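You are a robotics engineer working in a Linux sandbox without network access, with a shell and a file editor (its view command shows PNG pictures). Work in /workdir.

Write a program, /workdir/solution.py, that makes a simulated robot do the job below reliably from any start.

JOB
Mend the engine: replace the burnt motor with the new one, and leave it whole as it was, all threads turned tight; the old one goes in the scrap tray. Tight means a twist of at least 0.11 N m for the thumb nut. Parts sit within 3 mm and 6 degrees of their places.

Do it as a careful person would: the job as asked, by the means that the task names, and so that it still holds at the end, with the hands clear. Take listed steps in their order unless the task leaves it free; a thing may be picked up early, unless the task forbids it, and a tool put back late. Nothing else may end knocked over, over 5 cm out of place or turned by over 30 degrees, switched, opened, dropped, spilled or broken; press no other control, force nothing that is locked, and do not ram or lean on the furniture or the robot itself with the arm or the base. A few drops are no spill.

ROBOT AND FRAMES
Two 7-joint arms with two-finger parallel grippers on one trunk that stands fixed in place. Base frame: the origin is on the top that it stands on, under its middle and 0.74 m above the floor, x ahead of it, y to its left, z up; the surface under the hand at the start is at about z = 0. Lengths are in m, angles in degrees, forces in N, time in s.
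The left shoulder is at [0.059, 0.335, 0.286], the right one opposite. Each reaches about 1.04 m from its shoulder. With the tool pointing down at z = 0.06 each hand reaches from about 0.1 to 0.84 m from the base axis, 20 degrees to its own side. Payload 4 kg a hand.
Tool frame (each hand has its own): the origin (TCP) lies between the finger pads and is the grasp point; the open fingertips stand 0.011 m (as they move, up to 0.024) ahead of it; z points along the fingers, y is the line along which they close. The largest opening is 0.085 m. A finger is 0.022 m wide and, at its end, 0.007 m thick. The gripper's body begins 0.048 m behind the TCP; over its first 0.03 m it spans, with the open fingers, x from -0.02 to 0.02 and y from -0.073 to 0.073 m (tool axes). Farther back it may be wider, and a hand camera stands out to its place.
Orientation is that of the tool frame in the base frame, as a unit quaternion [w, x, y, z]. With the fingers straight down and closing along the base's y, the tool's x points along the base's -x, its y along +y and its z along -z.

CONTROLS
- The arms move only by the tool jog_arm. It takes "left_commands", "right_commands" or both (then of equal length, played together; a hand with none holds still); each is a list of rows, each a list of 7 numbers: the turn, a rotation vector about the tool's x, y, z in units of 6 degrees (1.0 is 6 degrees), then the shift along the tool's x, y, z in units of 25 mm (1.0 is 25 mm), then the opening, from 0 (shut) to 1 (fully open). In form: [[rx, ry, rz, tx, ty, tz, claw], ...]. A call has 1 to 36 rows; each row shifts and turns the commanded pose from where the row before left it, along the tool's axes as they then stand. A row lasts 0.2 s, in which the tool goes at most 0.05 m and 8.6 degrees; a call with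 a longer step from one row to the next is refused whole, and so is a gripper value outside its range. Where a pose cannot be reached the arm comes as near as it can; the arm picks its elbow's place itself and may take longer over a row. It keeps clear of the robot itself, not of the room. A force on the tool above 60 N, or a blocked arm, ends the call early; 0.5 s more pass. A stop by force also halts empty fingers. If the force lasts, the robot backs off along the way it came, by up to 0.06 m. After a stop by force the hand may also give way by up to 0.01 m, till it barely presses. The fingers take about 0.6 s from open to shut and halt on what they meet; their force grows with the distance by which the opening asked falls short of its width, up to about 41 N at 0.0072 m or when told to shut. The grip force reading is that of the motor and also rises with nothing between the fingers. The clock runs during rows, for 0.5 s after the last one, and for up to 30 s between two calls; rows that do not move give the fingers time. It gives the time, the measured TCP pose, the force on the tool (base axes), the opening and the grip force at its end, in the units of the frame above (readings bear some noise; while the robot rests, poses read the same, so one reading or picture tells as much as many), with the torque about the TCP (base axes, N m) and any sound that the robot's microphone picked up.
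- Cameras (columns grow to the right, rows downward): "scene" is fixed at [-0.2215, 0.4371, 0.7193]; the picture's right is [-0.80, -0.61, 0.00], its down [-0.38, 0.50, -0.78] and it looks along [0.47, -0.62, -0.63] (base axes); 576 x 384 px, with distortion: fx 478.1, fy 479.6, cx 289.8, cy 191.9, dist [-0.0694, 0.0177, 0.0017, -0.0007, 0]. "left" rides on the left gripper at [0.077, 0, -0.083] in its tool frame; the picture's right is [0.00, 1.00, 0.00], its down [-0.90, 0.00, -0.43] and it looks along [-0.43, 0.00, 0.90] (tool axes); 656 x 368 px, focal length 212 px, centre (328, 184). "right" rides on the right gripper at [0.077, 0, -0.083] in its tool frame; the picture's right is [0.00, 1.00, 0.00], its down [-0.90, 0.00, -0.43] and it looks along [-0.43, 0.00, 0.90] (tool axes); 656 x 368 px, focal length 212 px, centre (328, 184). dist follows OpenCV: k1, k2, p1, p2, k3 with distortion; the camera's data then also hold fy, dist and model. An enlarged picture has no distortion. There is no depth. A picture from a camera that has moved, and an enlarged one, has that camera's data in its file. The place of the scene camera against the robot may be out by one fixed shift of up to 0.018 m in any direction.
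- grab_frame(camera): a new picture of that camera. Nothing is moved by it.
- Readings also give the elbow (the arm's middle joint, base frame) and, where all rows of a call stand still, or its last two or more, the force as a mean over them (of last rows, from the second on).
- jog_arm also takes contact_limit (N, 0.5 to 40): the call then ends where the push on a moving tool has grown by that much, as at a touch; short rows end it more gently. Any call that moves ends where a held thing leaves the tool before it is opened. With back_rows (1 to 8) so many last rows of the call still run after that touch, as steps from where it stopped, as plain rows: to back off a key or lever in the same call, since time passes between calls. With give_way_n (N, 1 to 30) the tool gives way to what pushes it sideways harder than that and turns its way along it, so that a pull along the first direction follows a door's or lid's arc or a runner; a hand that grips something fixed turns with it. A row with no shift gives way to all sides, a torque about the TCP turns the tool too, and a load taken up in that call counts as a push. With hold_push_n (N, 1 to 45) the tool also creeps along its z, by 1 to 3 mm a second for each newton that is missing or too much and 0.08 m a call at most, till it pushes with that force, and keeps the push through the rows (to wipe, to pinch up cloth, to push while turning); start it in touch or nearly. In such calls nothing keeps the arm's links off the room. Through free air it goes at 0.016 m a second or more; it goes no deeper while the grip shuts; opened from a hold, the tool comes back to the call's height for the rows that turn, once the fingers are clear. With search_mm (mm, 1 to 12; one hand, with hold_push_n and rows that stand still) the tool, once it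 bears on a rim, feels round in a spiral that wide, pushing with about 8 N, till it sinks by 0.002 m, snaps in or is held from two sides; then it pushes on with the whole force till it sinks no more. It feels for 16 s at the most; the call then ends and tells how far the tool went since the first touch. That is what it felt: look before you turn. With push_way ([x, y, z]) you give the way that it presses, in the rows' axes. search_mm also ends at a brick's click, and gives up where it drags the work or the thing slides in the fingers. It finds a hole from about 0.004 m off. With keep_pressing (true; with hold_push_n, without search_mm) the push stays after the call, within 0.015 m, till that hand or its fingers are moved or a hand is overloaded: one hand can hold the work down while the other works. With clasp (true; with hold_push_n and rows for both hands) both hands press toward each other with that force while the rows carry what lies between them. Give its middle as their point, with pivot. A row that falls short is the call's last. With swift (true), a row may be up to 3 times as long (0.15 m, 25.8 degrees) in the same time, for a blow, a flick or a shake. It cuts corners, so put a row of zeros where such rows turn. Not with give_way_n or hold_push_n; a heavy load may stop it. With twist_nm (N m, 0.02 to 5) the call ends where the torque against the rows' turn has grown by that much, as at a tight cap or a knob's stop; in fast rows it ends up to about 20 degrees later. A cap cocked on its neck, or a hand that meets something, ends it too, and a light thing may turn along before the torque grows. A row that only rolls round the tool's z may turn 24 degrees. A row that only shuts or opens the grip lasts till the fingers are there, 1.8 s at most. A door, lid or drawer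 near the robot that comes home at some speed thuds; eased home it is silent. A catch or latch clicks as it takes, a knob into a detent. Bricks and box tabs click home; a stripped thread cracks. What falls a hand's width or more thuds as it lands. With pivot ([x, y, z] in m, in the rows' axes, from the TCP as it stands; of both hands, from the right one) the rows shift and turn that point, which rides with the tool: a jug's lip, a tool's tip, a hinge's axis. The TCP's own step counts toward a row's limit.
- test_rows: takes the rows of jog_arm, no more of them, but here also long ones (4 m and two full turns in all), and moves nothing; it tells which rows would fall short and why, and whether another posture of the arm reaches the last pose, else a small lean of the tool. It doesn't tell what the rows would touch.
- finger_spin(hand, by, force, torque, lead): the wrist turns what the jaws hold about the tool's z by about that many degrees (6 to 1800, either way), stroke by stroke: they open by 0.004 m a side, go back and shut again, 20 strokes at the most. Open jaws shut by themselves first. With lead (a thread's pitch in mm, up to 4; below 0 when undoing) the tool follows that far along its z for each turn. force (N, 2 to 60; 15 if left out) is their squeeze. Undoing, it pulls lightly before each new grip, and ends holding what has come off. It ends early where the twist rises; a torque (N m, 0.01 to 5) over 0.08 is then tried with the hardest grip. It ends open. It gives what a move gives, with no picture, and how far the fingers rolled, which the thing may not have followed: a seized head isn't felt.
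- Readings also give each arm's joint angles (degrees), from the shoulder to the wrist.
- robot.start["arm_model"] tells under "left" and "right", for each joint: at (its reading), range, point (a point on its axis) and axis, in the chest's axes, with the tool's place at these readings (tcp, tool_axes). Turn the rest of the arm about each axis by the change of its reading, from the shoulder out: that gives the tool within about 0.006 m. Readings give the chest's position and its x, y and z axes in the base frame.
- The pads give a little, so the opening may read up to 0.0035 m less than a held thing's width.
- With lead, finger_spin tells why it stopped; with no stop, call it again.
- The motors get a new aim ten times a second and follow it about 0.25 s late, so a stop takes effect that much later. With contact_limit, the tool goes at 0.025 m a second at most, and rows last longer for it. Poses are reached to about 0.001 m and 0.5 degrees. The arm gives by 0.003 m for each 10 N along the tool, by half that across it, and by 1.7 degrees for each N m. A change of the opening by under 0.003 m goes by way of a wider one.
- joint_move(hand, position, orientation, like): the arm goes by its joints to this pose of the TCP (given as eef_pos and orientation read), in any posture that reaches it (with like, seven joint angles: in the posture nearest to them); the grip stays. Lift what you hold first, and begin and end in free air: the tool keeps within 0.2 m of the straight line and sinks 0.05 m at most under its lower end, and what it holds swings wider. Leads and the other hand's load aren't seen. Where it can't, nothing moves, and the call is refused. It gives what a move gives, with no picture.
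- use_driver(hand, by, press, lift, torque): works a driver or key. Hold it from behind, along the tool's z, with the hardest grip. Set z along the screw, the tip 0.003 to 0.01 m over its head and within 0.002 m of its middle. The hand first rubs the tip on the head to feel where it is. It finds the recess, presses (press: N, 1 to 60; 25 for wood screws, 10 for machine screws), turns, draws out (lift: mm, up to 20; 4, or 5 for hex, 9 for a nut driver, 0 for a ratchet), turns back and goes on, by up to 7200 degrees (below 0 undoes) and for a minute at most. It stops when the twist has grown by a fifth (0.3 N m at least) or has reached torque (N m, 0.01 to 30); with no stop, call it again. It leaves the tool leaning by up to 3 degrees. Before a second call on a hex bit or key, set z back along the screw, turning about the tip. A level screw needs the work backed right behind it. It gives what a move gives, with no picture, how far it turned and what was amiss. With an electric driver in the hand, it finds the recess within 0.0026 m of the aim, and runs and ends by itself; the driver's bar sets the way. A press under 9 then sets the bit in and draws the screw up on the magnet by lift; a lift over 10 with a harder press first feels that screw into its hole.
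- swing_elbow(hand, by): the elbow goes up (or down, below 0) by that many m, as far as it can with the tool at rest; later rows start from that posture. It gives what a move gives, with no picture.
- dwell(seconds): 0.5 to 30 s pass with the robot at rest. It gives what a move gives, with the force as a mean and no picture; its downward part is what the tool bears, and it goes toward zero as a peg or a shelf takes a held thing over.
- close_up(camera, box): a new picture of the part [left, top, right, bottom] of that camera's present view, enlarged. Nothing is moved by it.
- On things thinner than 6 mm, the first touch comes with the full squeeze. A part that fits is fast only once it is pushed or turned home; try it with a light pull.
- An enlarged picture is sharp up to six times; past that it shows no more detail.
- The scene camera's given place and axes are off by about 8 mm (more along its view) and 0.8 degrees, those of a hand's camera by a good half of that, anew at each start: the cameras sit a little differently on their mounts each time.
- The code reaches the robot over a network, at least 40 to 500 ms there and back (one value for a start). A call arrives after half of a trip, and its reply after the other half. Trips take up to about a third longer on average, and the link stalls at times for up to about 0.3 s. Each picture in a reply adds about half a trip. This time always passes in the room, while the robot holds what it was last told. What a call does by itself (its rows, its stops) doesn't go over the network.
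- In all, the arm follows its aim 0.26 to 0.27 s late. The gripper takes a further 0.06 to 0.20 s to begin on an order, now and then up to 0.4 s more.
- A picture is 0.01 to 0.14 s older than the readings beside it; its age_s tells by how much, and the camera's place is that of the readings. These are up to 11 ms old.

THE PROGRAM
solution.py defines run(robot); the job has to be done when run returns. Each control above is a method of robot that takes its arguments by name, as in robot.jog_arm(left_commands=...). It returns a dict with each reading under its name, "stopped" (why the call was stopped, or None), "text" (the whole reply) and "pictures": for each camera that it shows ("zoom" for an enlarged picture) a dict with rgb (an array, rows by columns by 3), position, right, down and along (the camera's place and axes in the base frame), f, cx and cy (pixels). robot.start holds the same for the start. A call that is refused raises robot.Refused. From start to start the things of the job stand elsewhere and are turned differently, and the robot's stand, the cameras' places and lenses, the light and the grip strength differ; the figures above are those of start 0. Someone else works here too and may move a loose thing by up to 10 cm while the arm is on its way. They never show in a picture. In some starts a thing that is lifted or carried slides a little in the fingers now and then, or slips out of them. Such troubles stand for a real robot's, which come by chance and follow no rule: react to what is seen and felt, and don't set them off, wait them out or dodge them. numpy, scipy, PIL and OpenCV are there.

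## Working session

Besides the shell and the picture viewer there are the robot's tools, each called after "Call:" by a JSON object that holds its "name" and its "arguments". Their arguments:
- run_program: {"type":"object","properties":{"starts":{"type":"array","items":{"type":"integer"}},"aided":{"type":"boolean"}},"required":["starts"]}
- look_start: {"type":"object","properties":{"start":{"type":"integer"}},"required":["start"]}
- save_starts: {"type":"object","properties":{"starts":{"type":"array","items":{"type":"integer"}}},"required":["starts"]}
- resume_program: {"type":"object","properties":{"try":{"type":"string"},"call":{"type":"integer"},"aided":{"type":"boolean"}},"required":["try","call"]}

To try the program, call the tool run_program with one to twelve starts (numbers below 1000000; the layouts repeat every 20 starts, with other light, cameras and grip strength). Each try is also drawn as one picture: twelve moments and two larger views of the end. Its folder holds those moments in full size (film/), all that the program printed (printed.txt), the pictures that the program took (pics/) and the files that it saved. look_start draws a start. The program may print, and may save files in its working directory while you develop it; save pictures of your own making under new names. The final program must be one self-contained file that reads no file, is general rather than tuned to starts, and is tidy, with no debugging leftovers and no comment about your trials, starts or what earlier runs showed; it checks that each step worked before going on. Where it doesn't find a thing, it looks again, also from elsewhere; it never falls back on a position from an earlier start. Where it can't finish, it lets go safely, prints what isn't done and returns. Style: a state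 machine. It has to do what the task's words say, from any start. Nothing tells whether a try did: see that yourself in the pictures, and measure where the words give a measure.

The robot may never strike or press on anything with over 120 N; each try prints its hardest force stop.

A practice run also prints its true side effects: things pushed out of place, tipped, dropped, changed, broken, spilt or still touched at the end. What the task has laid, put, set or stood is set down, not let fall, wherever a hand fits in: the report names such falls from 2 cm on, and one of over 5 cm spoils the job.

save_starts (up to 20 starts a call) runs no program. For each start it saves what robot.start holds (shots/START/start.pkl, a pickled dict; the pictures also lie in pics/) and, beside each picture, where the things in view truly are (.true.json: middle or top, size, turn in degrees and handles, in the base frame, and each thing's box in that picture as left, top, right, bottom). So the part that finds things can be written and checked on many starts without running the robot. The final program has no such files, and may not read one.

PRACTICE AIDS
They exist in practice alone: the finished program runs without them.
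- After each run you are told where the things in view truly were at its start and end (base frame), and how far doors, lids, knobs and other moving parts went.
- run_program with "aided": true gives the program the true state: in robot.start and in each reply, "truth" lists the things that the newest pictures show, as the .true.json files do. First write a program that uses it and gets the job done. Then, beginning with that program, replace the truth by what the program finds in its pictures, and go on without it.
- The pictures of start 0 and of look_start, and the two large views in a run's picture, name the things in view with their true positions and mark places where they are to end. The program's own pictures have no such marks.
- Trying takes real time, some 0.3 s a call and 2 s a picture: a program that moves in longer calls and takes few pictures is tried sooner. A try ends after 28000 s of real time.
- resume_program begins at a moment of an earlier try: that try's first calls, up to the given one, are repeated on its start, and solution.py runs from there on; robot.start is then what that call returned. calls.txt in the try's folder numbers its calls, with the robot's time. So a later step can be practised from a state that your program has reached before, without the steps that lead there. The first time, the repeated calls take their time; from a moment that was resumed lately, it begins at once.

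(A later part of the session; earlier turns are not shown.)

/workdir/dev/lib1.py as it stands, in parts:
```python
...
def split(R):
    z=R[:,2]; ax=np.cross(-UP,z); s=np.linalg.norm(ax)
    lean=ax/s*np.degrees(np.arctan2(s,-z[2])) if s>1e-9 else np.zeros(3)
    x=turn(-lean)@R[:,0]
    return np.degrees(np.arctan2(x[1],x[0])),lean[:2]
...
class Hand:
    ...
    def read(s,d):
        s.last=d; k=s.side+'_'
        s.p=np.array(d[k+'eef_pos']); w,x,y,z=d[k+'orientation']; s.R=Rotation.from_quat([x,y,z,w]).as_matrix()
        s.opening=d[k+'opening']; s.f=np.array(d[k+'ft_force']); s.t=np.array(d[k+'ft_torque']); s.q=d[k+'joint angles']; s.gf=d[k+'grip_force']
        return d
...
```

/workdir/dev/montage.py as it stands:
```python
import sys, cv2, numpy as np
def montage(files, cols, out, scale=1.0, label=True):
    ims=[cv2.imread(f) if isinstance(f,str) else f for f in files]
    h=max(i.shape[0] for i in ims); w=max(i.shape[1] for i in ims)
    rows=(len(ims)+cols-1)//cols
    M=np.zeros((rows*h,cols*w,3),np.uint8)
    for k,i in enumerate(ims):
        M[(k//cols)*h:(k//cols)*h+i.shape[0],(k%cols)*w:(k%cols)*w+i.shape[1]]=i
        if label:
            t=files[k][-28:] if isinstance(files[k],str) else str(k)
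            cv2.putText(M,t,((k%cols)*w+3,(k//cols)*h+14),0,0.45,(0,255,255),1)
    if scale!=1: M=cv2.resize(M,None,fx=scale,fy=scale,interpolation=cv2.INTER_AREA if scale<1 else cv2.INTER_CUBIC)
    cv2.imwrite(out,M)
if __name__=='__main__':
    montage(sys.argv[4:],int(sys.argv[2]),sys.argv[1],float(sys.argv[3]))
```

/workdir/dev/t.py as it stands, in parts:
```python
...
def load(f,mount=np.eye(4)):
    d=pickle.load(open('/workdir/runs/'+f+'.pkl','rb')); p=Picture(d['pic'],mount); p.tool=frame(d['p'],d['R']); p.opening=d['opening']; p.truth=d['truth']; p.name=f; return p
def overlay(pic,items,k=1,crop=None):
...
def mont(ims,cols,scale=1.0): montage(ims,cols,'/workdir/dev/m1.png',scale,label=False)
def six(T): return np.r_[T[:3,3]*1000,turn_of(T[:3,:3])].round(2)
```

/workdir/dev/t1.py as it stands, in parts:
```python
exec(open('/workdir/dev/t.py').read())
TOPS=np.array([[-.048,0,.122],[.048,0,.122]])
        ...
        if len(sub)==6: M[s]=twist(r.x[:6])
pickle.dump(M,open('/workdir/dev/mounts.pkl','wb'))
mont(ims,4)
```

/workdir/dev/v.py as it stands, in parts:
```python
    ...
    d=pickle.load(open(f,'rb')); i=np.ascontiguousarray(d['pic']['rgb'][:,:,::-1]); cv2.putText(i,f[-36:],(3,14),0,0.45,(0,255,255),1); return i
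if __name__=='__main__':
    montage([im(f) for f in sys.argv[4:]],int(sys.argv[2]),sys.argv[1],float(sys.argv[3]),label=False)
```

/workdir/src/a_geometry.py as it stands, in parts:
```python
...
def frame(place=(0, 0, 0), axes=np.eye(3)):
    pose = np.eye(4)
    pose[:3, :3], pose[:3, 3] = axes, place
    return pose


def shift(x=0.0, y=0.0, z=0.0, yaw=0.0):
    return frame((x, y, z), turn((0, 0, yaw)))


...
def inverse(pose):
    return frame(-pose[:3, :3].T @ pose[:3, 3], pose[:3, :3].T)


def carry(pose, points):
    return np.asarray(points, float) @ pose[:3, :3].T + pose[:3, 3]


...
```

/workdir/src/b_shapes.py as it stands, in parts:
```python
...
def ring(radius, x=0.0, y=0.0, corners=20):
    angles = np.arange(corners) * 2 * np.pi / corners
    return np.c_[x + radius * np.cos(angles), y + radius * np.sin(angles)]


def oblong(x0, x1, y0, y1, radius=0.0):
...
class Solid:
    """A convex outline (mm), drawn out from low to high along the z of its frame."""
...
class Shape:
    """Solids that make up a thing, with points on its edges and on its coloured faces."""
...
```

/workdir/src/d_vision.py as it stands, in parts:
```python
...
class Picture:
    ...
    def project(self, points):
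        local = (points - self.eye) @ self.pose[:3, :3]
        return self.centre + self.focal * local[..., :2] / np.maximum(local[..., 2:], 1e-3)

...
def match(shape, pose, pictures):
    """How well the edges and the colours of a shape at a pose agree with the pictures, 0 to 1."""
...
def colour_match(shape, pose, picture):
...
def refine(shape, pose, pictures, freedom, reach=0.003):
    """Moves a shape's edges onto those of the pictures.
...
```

View /workdir/dev/m1.png

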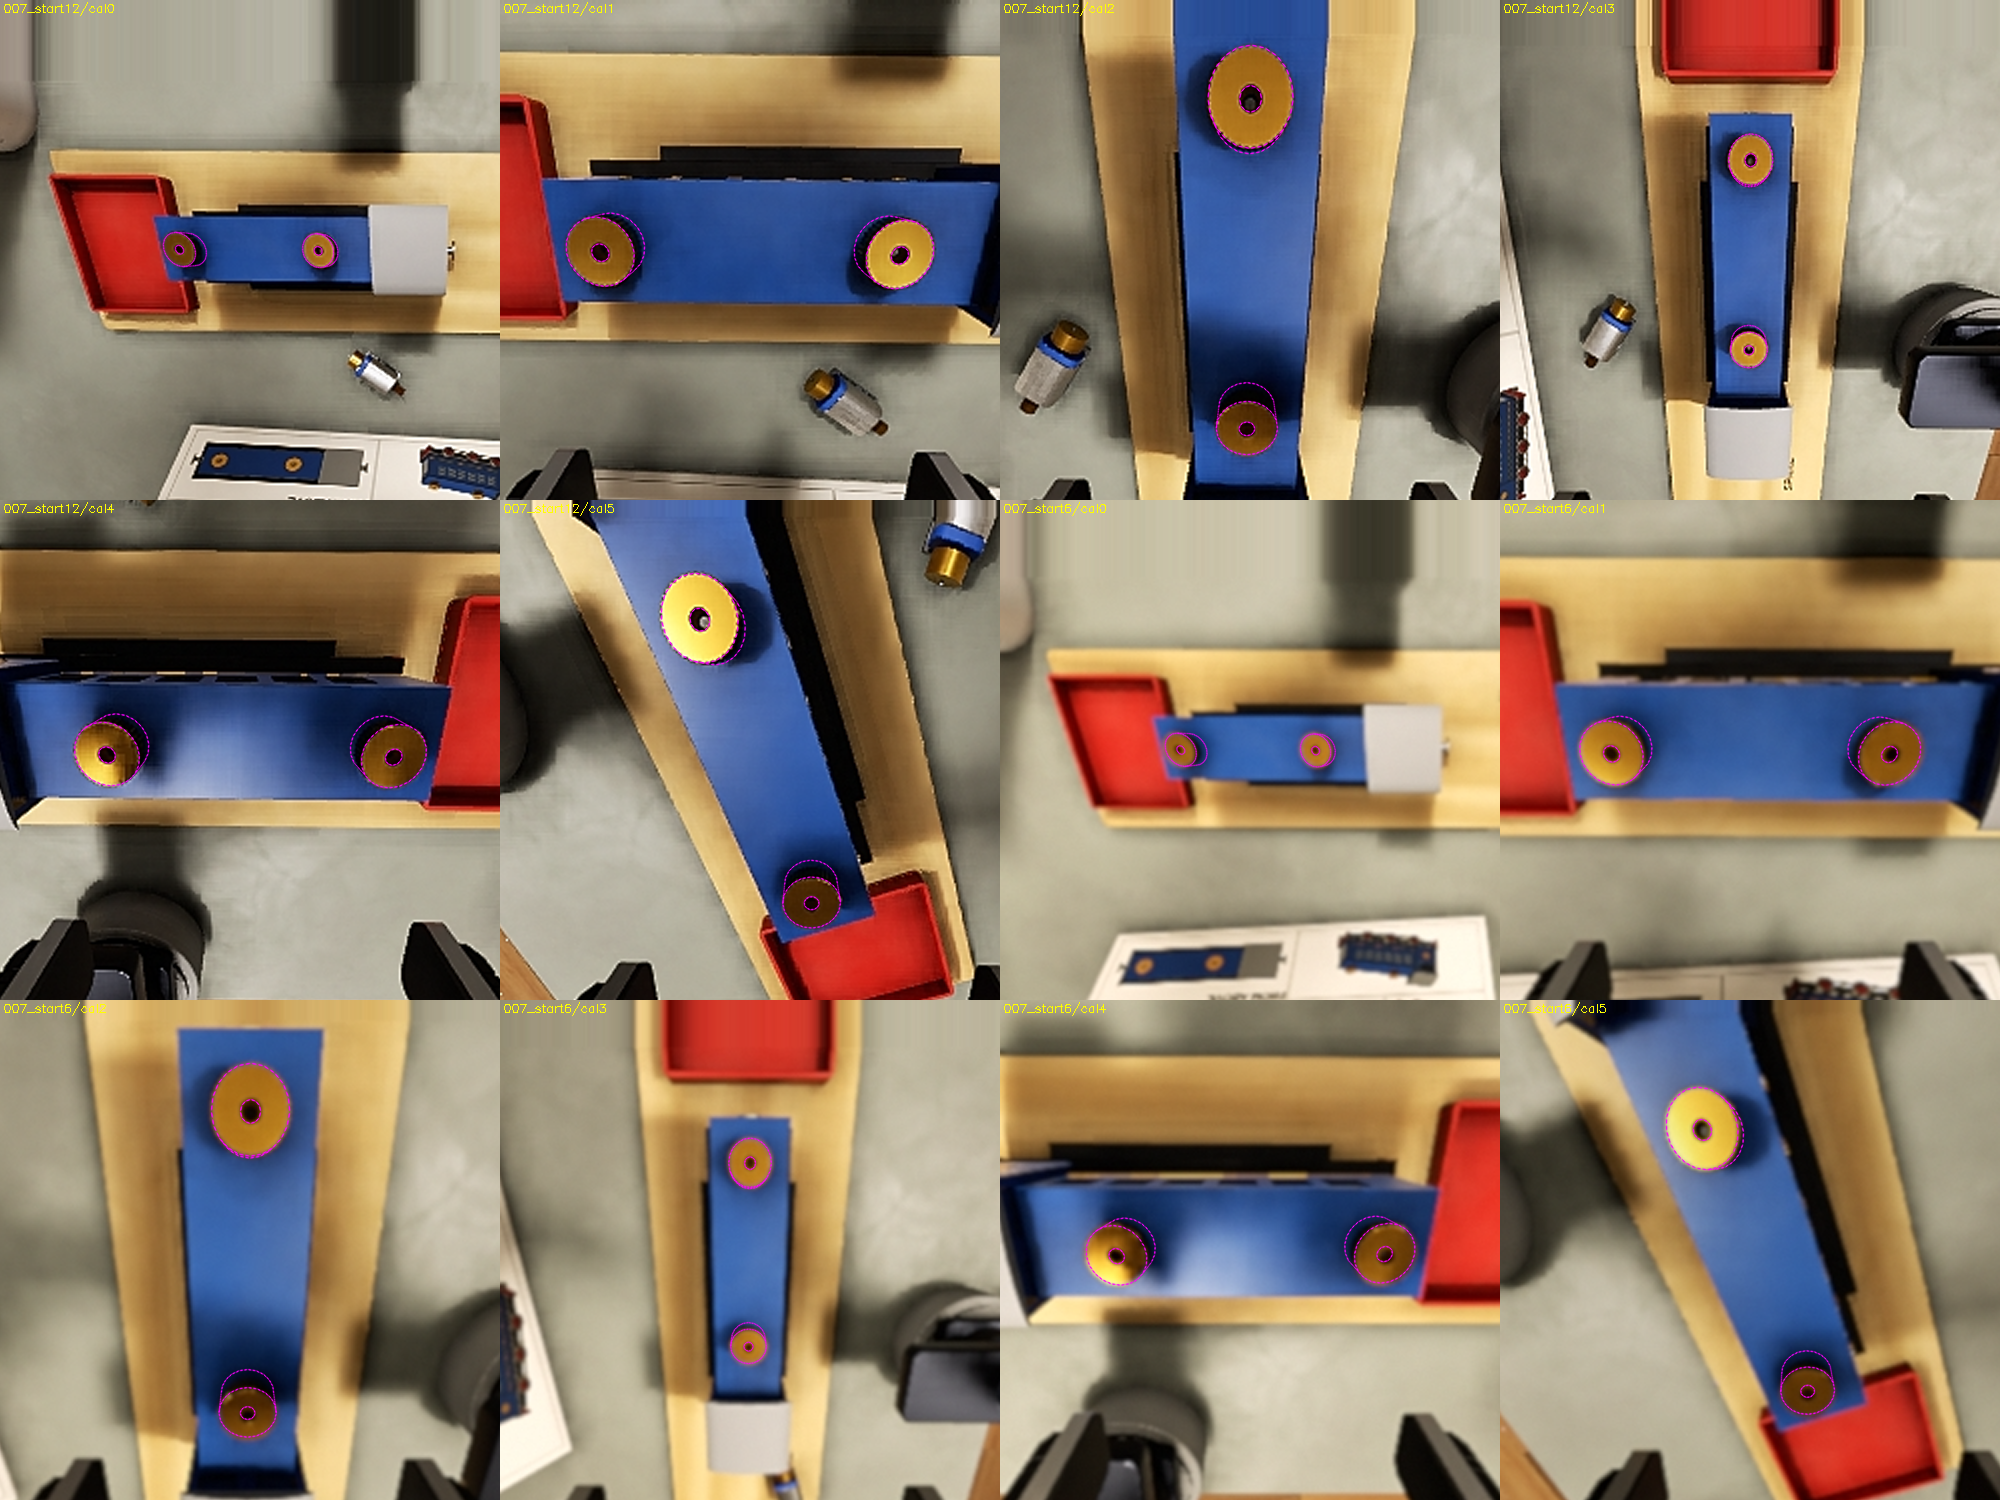

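```bash
cd /workdir; cat > dev/t2.py <<'E'
exec(open('/workdir/dev/t.py').read())
M=pickle.load(open('/workdir/dev/mounts.pkl','rb'))[12]
def orth(p,T,z,x0,x1,y0,y1,k=8,plane='xy',g=5):
    X,Y=np.meshgrid(np.arange(x0,x1,1/k),np.arange(y1,y0,-1/k))
    P=np.stack([X,Y,np.full_like(X,z)] if plane=='xy' else [X,np.full_like(X,z),Y],-1)/1000
    uv=p.project(carry(T,P)).astype(np.float32); im=cv2.remap(p.rgb[:,:,::-1],uv,None,cv2.INTER_CUBIC)
    im=(255*(im/255.)**0.7).astype(np.uint8)
    for x in range(int(np.ceil(x0/g))*g,x1,g):
        im[::4,int((x-x0)*k)]=(0,255,255)
        if x%(2*g)==0: cv2.putText(im,str(x),(int((x-x0)*k),im.shape[0]-3),0,.4,(255,0,255))
    for y in range(int(np.ceil(y0/g))*g+g,y1,g):
        im[int((y1-y)*k),::4]=(0,255,255)
        if y%(2*g)==0: cv2.putText(im,str(y),(0,int((y1-y)*k)),0,.4,(255,0,255))
    cv2.putText(im,f'{p.name[-16:]} {plane} {z} eye {carry(inverse(T),p.eye).round(3)}',(30,12),0,0.4,(255,255,255),1)
    return im
if __name__=='__main__':
    T=shift(.297,-.012,0,-126); E=shift(.1802,-.0807,0,-89.3)
    L=lambda f:load(f,M)
    ims=[orth(L('009_start12/new0'),T,15,-40,40,-22,22),orth(L('009_start12/new1'),T,15,-40,40,-22,22),orth(L('009_start12/seated'),E,58,-40,40,-22,22),
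     orth(L('008_start12/seat_top'),E,45.5,-40,40,-22,22),orth(L('008_start12/seat_obl'),E,45.5,-40,40,-22,22),orth(L('008_start12/motor_in_obl'),E,58,-40,40,-22,22),
     orth(L('008_start12/burnt_out_obl'),shift(.1805,-.23,.013,-90),-12,-40,40,-6,38,plane='xz'),orth(L('008_start12/burnt_out_obl'),shift(.1805,-.23,.013,-90),15,-40,40,-22,22),orth(L('009_start12/new2'),T,15,-40,40,-22,22)]
    mont(ims,3)
E
python3 dev/t2.py
```

```text
(no output)
```

View /workdir/dev/m1.png

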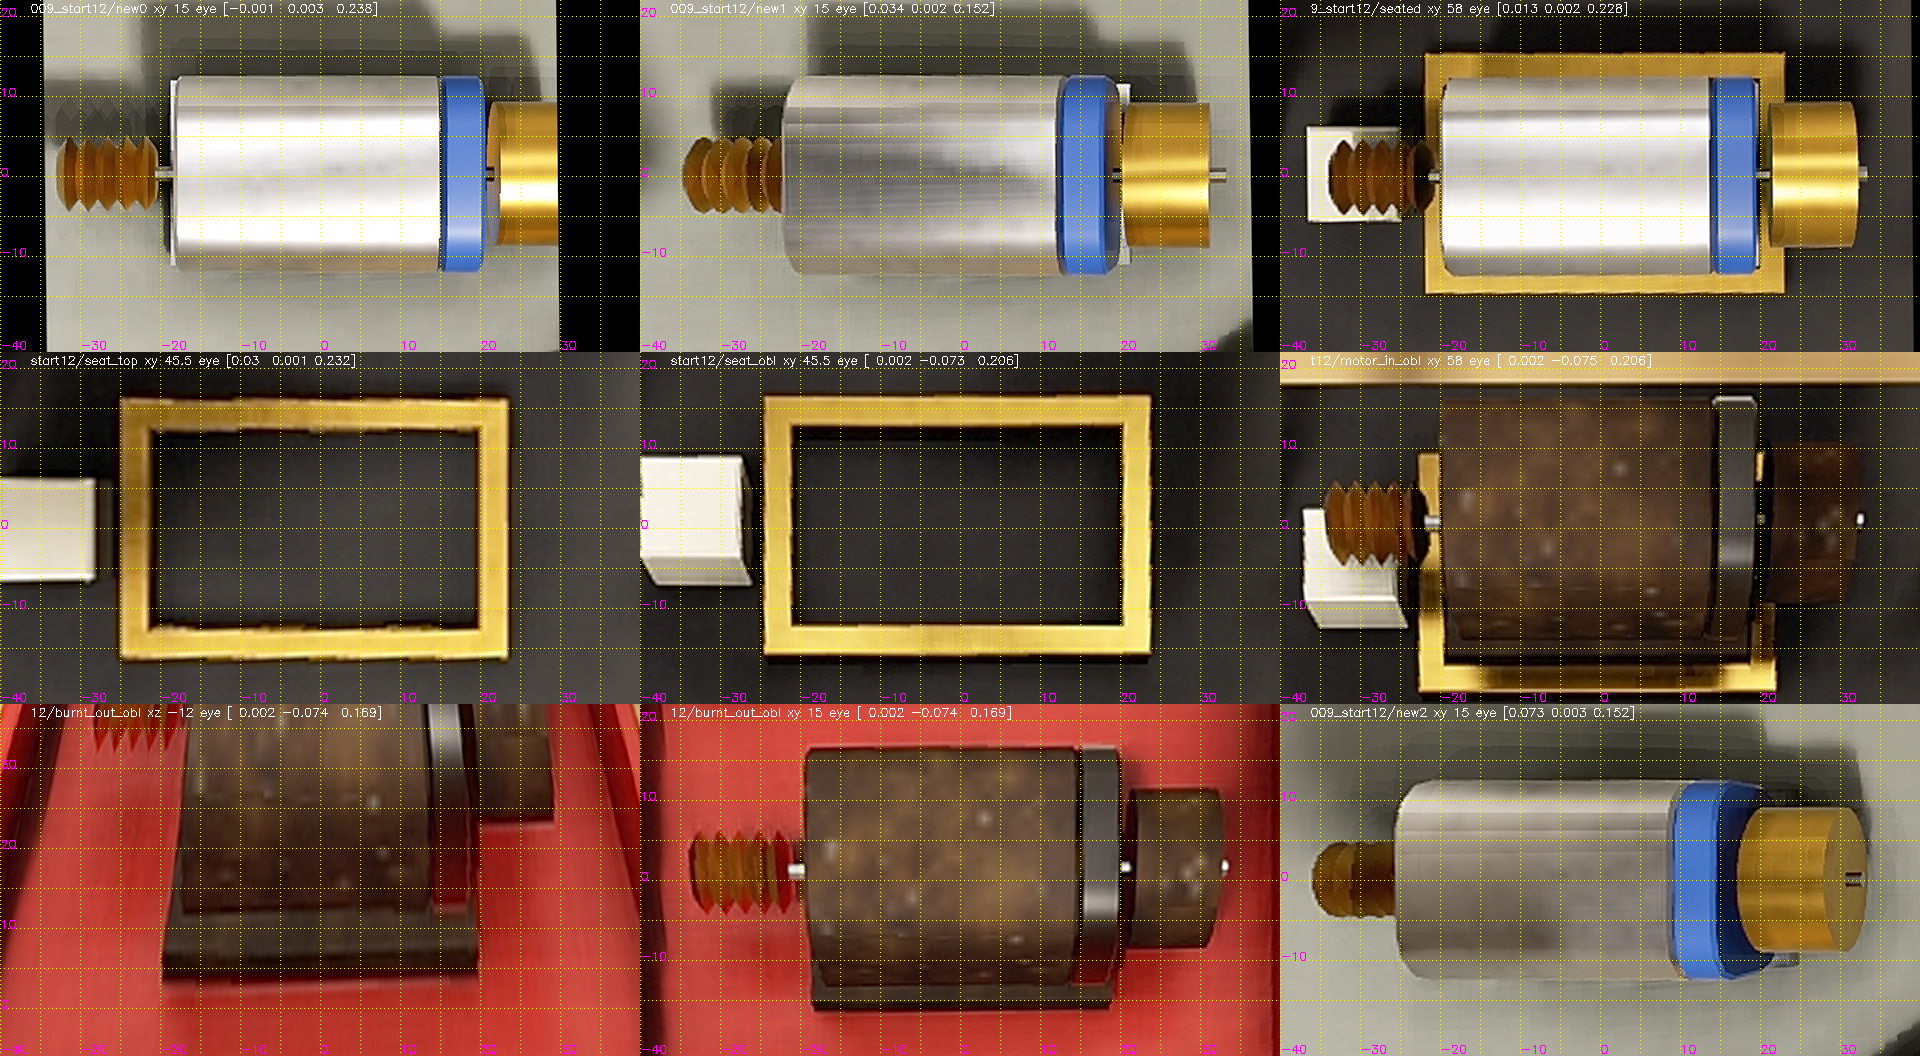

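```bash
cd /workdir; cat > dev/t3.py <<'E'
exec(open('/workdir/dev/t2.py').read().split("if __name__")[0])
E0=shift(.1802,-.0808,0,-90);E=shift(.1802,-.0800,0,-89.3)
L=lambda f:load(f,M)
o=lambda f,T,z,**k:orth(L(f),T,z,-160,85,-40,40,k=4,g=10,**k)
ims=[o('007_start12/cal3',E0,106),o('007_start12/cal1',E0,106),o('007_start12/cal0',E0,125),o('007_start12/cal1',E0,125),
 o('008_start12/seat_top',E,43),o('007_start12/open0',E,43),o('008_start12/board_in_top',E,95),o('008_start12/board_in_obl',E,95),
 orth(L('007_start12/cal1'),E0,0,-280,215,-80,80,k=2,g=20),orth(L('007_start12/cal1'),E0,29,-280,215,-80,80,k=2,g=20)]
mont(ims,2)
E
python3 dev/t3.py
```

```text
(no output)
```

View /workdir/dev/m1.png

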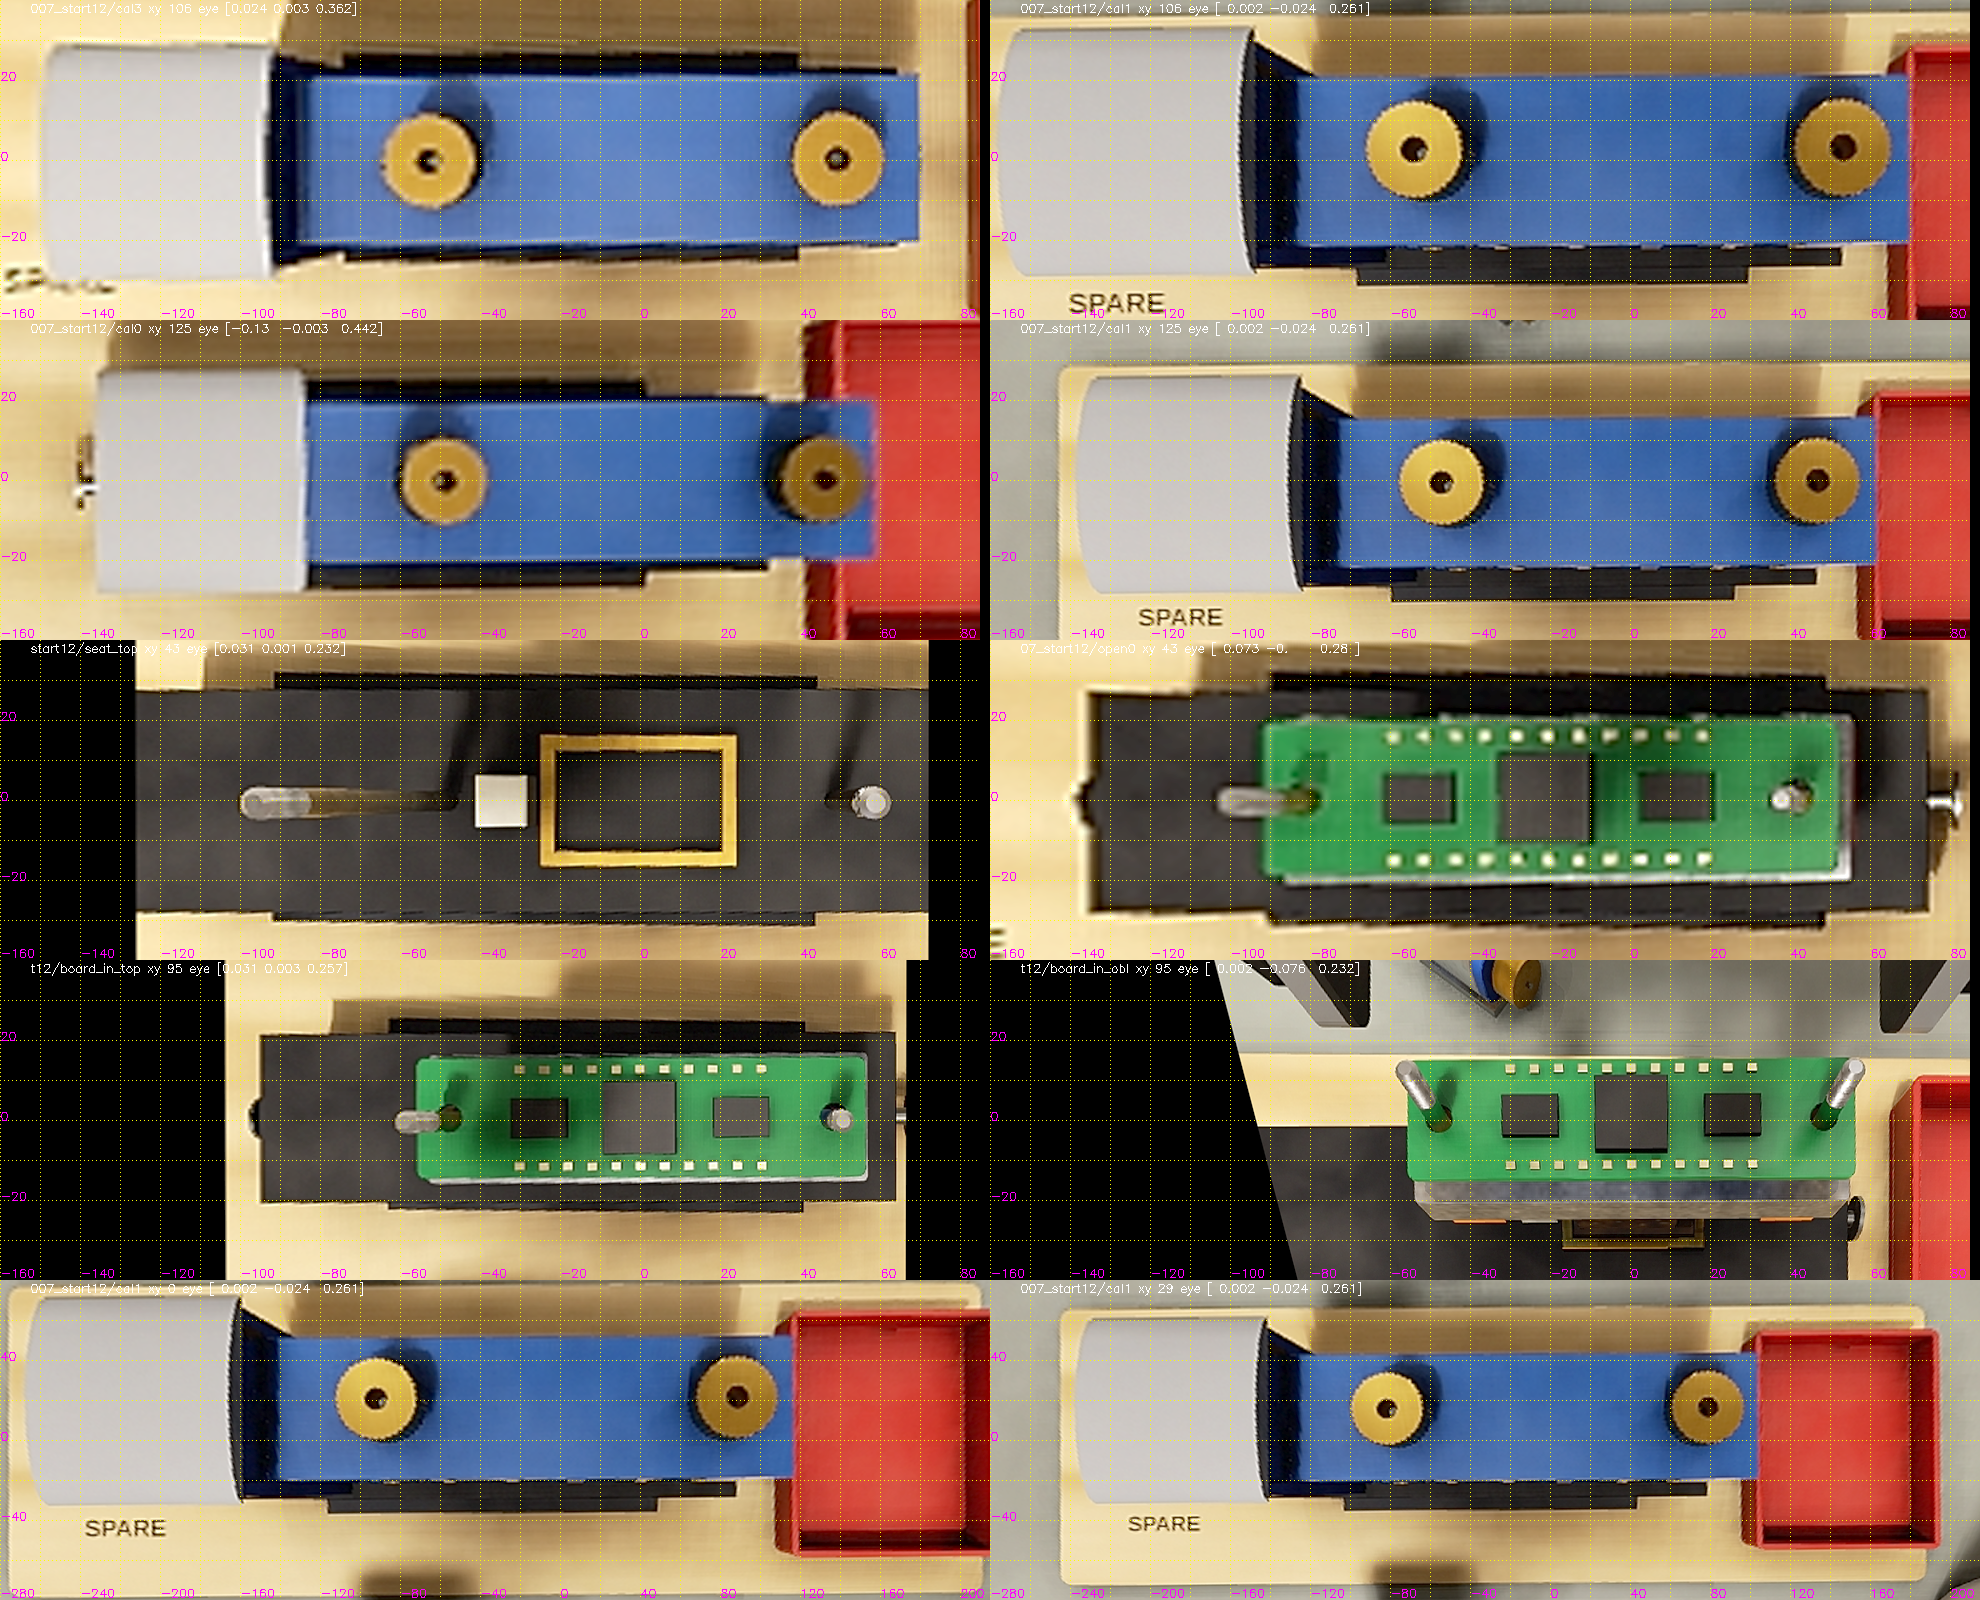

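```bash
cd /workdir; python3 dev/montage.py dev/m1.png 3 1 runs/010_start12/film/0[1358]*.png runs/011_start19/film/03*.png runs/011_start6/film/03*.png
```

```text
(no output)
```

View /workdir/dev/m1.png

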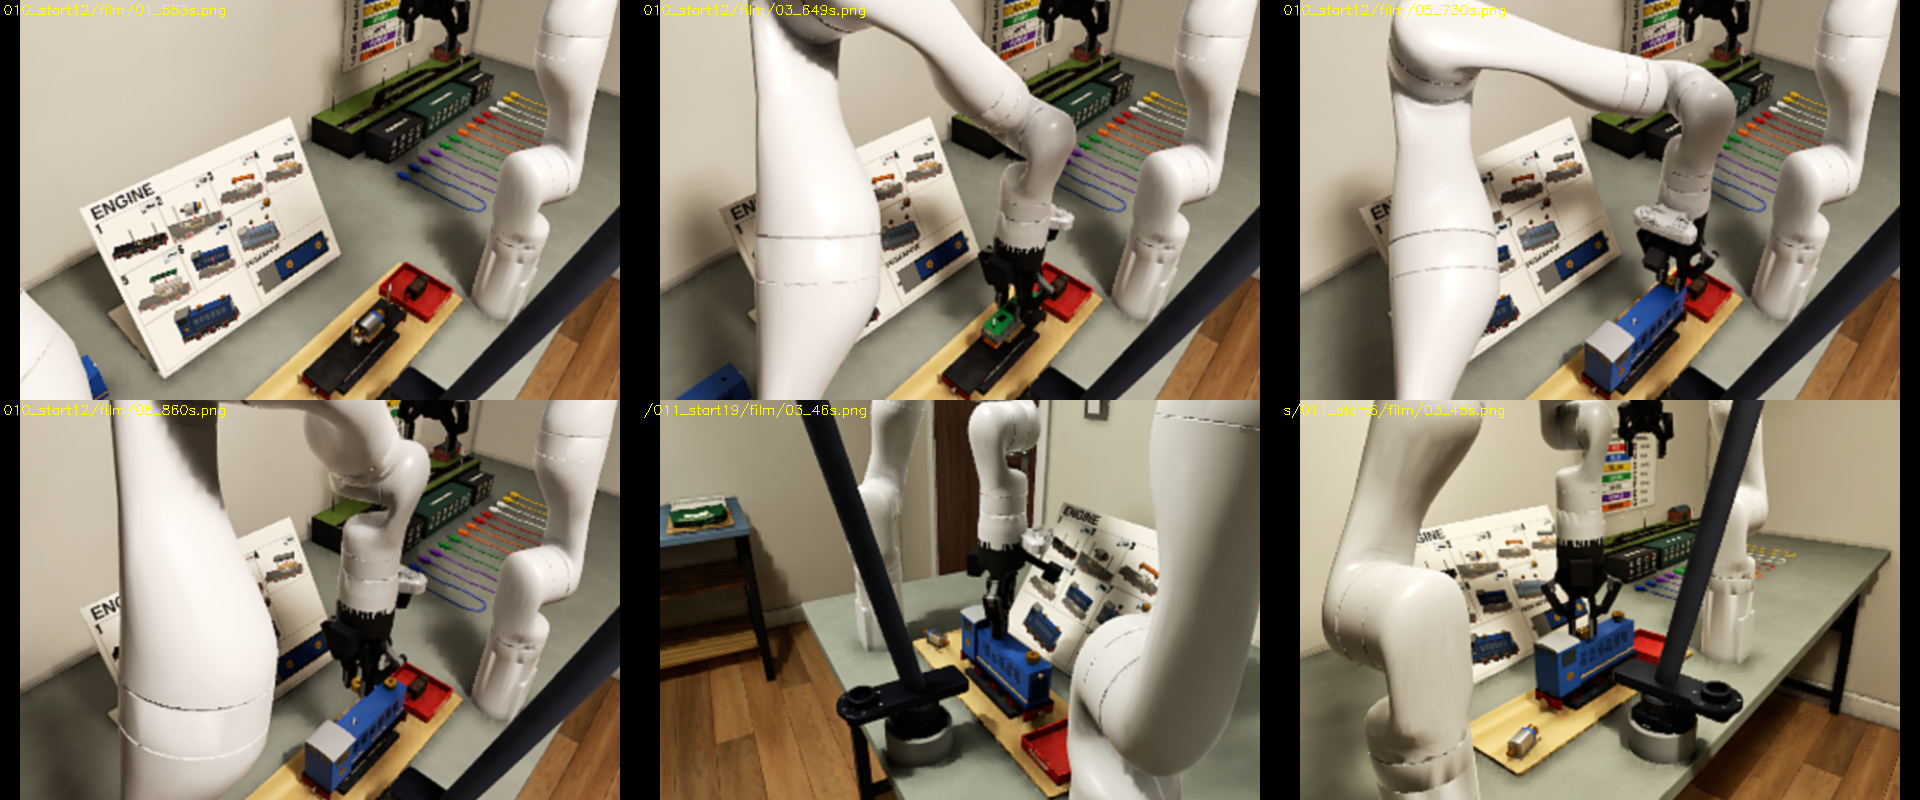

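```bash
cd /workdir; cat > src/c_parts.py <<'E'

# The engine's frame lies on the table midway between the two studs, with x toward
# the engine's front.  A part's frame lies in the middle of its foot.
STUD = 48
STUD_TIP = 0.115


def stud_holes(radius):
    return [ring(radius, x, corners=14) for x in (-STUD, STUD)]


def nut_solids(x=0, z=0):
    return (Solid(ring(10.7, x), z + 6, z + 16, 'brass', holes=[ring(2.7, x, corners=12)]),
            Solid(ring(6, x, corners=12), z, z + 6, weight=0))


def studs(low):
    return [Solid(ring(2.5, x, corners=12), low, 115, weight=2) for x in (-STUD, STUD)]


def motor_shape(can, band, wheel):
    outline = oblong(-12, 12, 4, 26, 6.5)
    return Shape(box(-20, 20, -12, 12, 0, 3.5, weight=0.5),
                 Solid(outline, -19, 14, can, ALONG_X),
                 Solid(outline, 14, 19, band, ALONG_X),
                 Solid(ring(9, 0, 15), 21, 31, wheel, ALONG_X),
                 Solid(ring(4, 0, 15, 12), -33, -21, 'brown', ALONG_X, weight=0.5), step=0.002)


NUT = Shape(*nut_solids(), step=0.002)
NEW_MOTOR = motor_shape('grey', 'blue', 'brass')
BURNT_MOTOR = motor_shape('dark', 'dark', 'dark')
CLAMP = Shape(box(-56, 56, -12, 12, 10, 15, 'orange', 2, holes=stud_holes(3.25)),
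              box(-56, -39, -12, 12, 0, 10, weight=0.3), box(39, 56, -12, 12, 0, 10, weight=0.3))
BALLAST = Shape(box(-58, 58, -17, 17, 0, 12, 'grey', 2, holes=stud_holes(3.25)))
CIRCUIT = Shape(box(-56, 56, -15, 15, 7, 9, 'green', 2, holes=stud_holes(3.25)),
                box(-9, 9, -9, 9, 9, 12, weight=0.5), box(-32, -18, -5, 5, 9, 11, weight=0.5),
                box(18, 32, -5, 5, 9, 11, weight=0.5), box(-54, 54, -12, 12, 0, 7, weight=0))
BODY = Shape(box(-86, 69.5, -21, 21, 0, 63, 'blue', holes=stud_holes(4.25)),
             box(-135, -86, -26, 26, 0, 77, weight=0),
             box(-136, -85, -28, 28, 77, 81, 'grey', weight=0.4), step=0.004)
NUT_PAIR = Shape(*nut_solids(-STUD, 106), *nut_solids(STUD, 106),
                 box(-86, 69.5, -21, 21, 60, 106, 'blue', weight=0), step=0.002)
CHASSIS = Shape(box(-136.5, 73.5, -28, 28, 40, 43, 'dark'), box(-145, 82, -24, 24, 9, 40, weight=0),
                box(-24, 24, -16, 16, 43, 45.5, holes=[oblong(-20.5, 20.5, -12.5, 12.5)]), *studs(43))
TRAY = Shape(box(-45, 45, -54, 54, 9, 29, 'red', 3, holes=[oblong(-42, 42, -51, 51)]), step=0.005)
SERVICE_BOARD = Shape(box(-266, 204, -75, 75, 0, 9, 'wood', 3), step=0.008)
RAILS = Shape(box(-113, 51, -38, 38, 9, 20, weight=0))
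ROBOT_FOOT = Shape(Solid(ring(48), 0, 90, weight=0), box(-90, 52, -30, 30, 70, 105, weight=0),
                   box(-120, 25, -20, 20, 105, 500, weight=0),
                   Solid(ring(52, 60, 330), 0, 330, weight=0), Solid(ring(52, 60, -330), 0, 330, weight=0))


def fingertip(opening):
    """How far the fingertips stand ahead of the tool's origin."""
    return np.sqrt(0.0575 ** 2 - (opening / 2 - 0.0057) ** 2) - 0.033


def gripper(opening):
    """The hand's shape in the tool frame."""
    half, end = 500 * opening, 1000 * fingertip(opening)
    links = np.array([[half + 7, end - 12], [half, end - 38], [12, -60], [40, -66],
                      [half / 2 + 52, -48], [half + 15, end - 15]])
    return Shape(box(-11, 11, half, half + 7.5, end - 38, end, weight=0),
                 box(-11, 11, -half - 7.5, -half, end - 38, end, weight=0),
                 Solid(links, -17, 17, axes=ALONG_X, weight=0),
                 Solid(links[::-1] * (-1, 1), -17, 17, axes=ALONG_X, weight=0),
                 box(-30, 30, -43, 43, -90, -50, weight=0), Solid(ring(46, corners=12), -330, -90, weight=0))


CAMERA_HOUSINGS = Shape(box(30, 100, -24, 24, -130, -70, weight=0), box(30, 80, -48, 48, -195, -150, weight=0))
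E
cat > dev/t4.py <<'E'
exec(open('/workdir/dev/t.py').read())
M=pickle.load(open('/workdir/dev/mounts.pkl','rb'))[12]
L=lambda f:load(f,M)
ims=[]
def fit(shape,T,fs,free=(3,3,2,2,2,2),k=1,crop=(480,368)):
    ps=[L(f) for f in fs]
    for p in ps: p.blockers=[(gripper(p.opening),p.tool)]
    t=time.time(); T2=refine(shape,T,ps,free); print(fs[0],round(match(shape,T2,ps),2),[round(colour_match(shape,T2,p),2) for p in ps],six(inverse(T)@T2),round(time.time()-t,2))
    for p in ps: ims.append(overlay(p,[(shape,T2)],k,crop))
fit(NEW_MOTOR,shift(.297,-.012,0,-126),['009_start12/new0','009_start12/new1','009_start12/new2'])
fit(BURNT_MOTOR,shift(.1805,-.23,.013,-90),['008_start12/burnt_out_obl'])
fit(CLAMP,shift(.363,.432,0,-90),['008_start12/clamp_out_top','008_start12/clamp_out_obl'])
fit(BALLAST,shift(.6,.36,0,-90),['008_start12/ballast_out_top','008_start12/ballast_out_obl'])
fit(CIRCUIT,shift(.519,.361,0,-90),['008_start12/board_out_top','008_start12/board_out_obl'])
fit(CHASSIS,shift(.18,-.0805,0,-89.5),['008_start12/seat_top','008_start12/seat_obl'])
fit(BODY,shift(.18,-.081,0.043,-90),['007_start12/cal1','007_start12/cal3'])
fit(NUT,shift(.3627,.329,.029,-90),['010_start12/nut_held0'])
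fit(TRAY,shift(.18,-.23,0,-90),['008_start12/burnt_out_top'])
for f in ('010_start12/nut_held0','007_start12/cal2','007_start12/body2','008_start12/board_in_top'):
    p=L(f); g=gripper(p.opening)
    for s in g.solids+ROBOT_FOOT.solids: s.weight=1
    ims.append(overlay(p,[(Shape(*g.solids[:4]),p.tool),(Shape(*ROBOT_FOOT.solids),np.eye(4))])[:,176:])
mont(ims,4)
E
python3 dev/t4.py
```

```text
009_start12/new0 0.66 [0.96, 0.99, 0.93] [ 0.14  0.24 -0.03 -0.07 -0.06 -0.02] 0.34
008_start12/burnt_out_obl 0.69 [0.93] [-0.19  1.63 -0.97  0.1   1.53  0.95] 0.09
008_start12/clamp_out_top 0.91 [1.0, 1.0] [ 0.07  0.19  0.09 -0.09  0.13  0.29] 0.14
008_start12/ballast_out_top 0.84 [1.0, 1.0] [-0.06  0.87  0.13  0.31 -0.03  0.44] 0.13
008_start12/board_out_top 0.79 [0.84, 0.89] [-0.4   0.25  0.21 -0.51  0.13  0.54] 0.14
008_start12/seat_top 0.81 [0.94, 0.96] [-0.17  0.02  0.22 -0.11 -0.07  0.24] 0.15
007_start12/cal1 0.66 [0.84, 0.86] [ 1.44  0.76 -1.14  0.43 -0.7   0.17] 0.07
010_start12/nut_held0 0.51 [0.89] [-0.39  0.04  1.88  0.06 -1.18 -0.  ] 0.11
008_start12/burnt_out_top 0.57 [0.5] [-0.    0.44  4.   -0.23  0.53  0.32] 0.06
```

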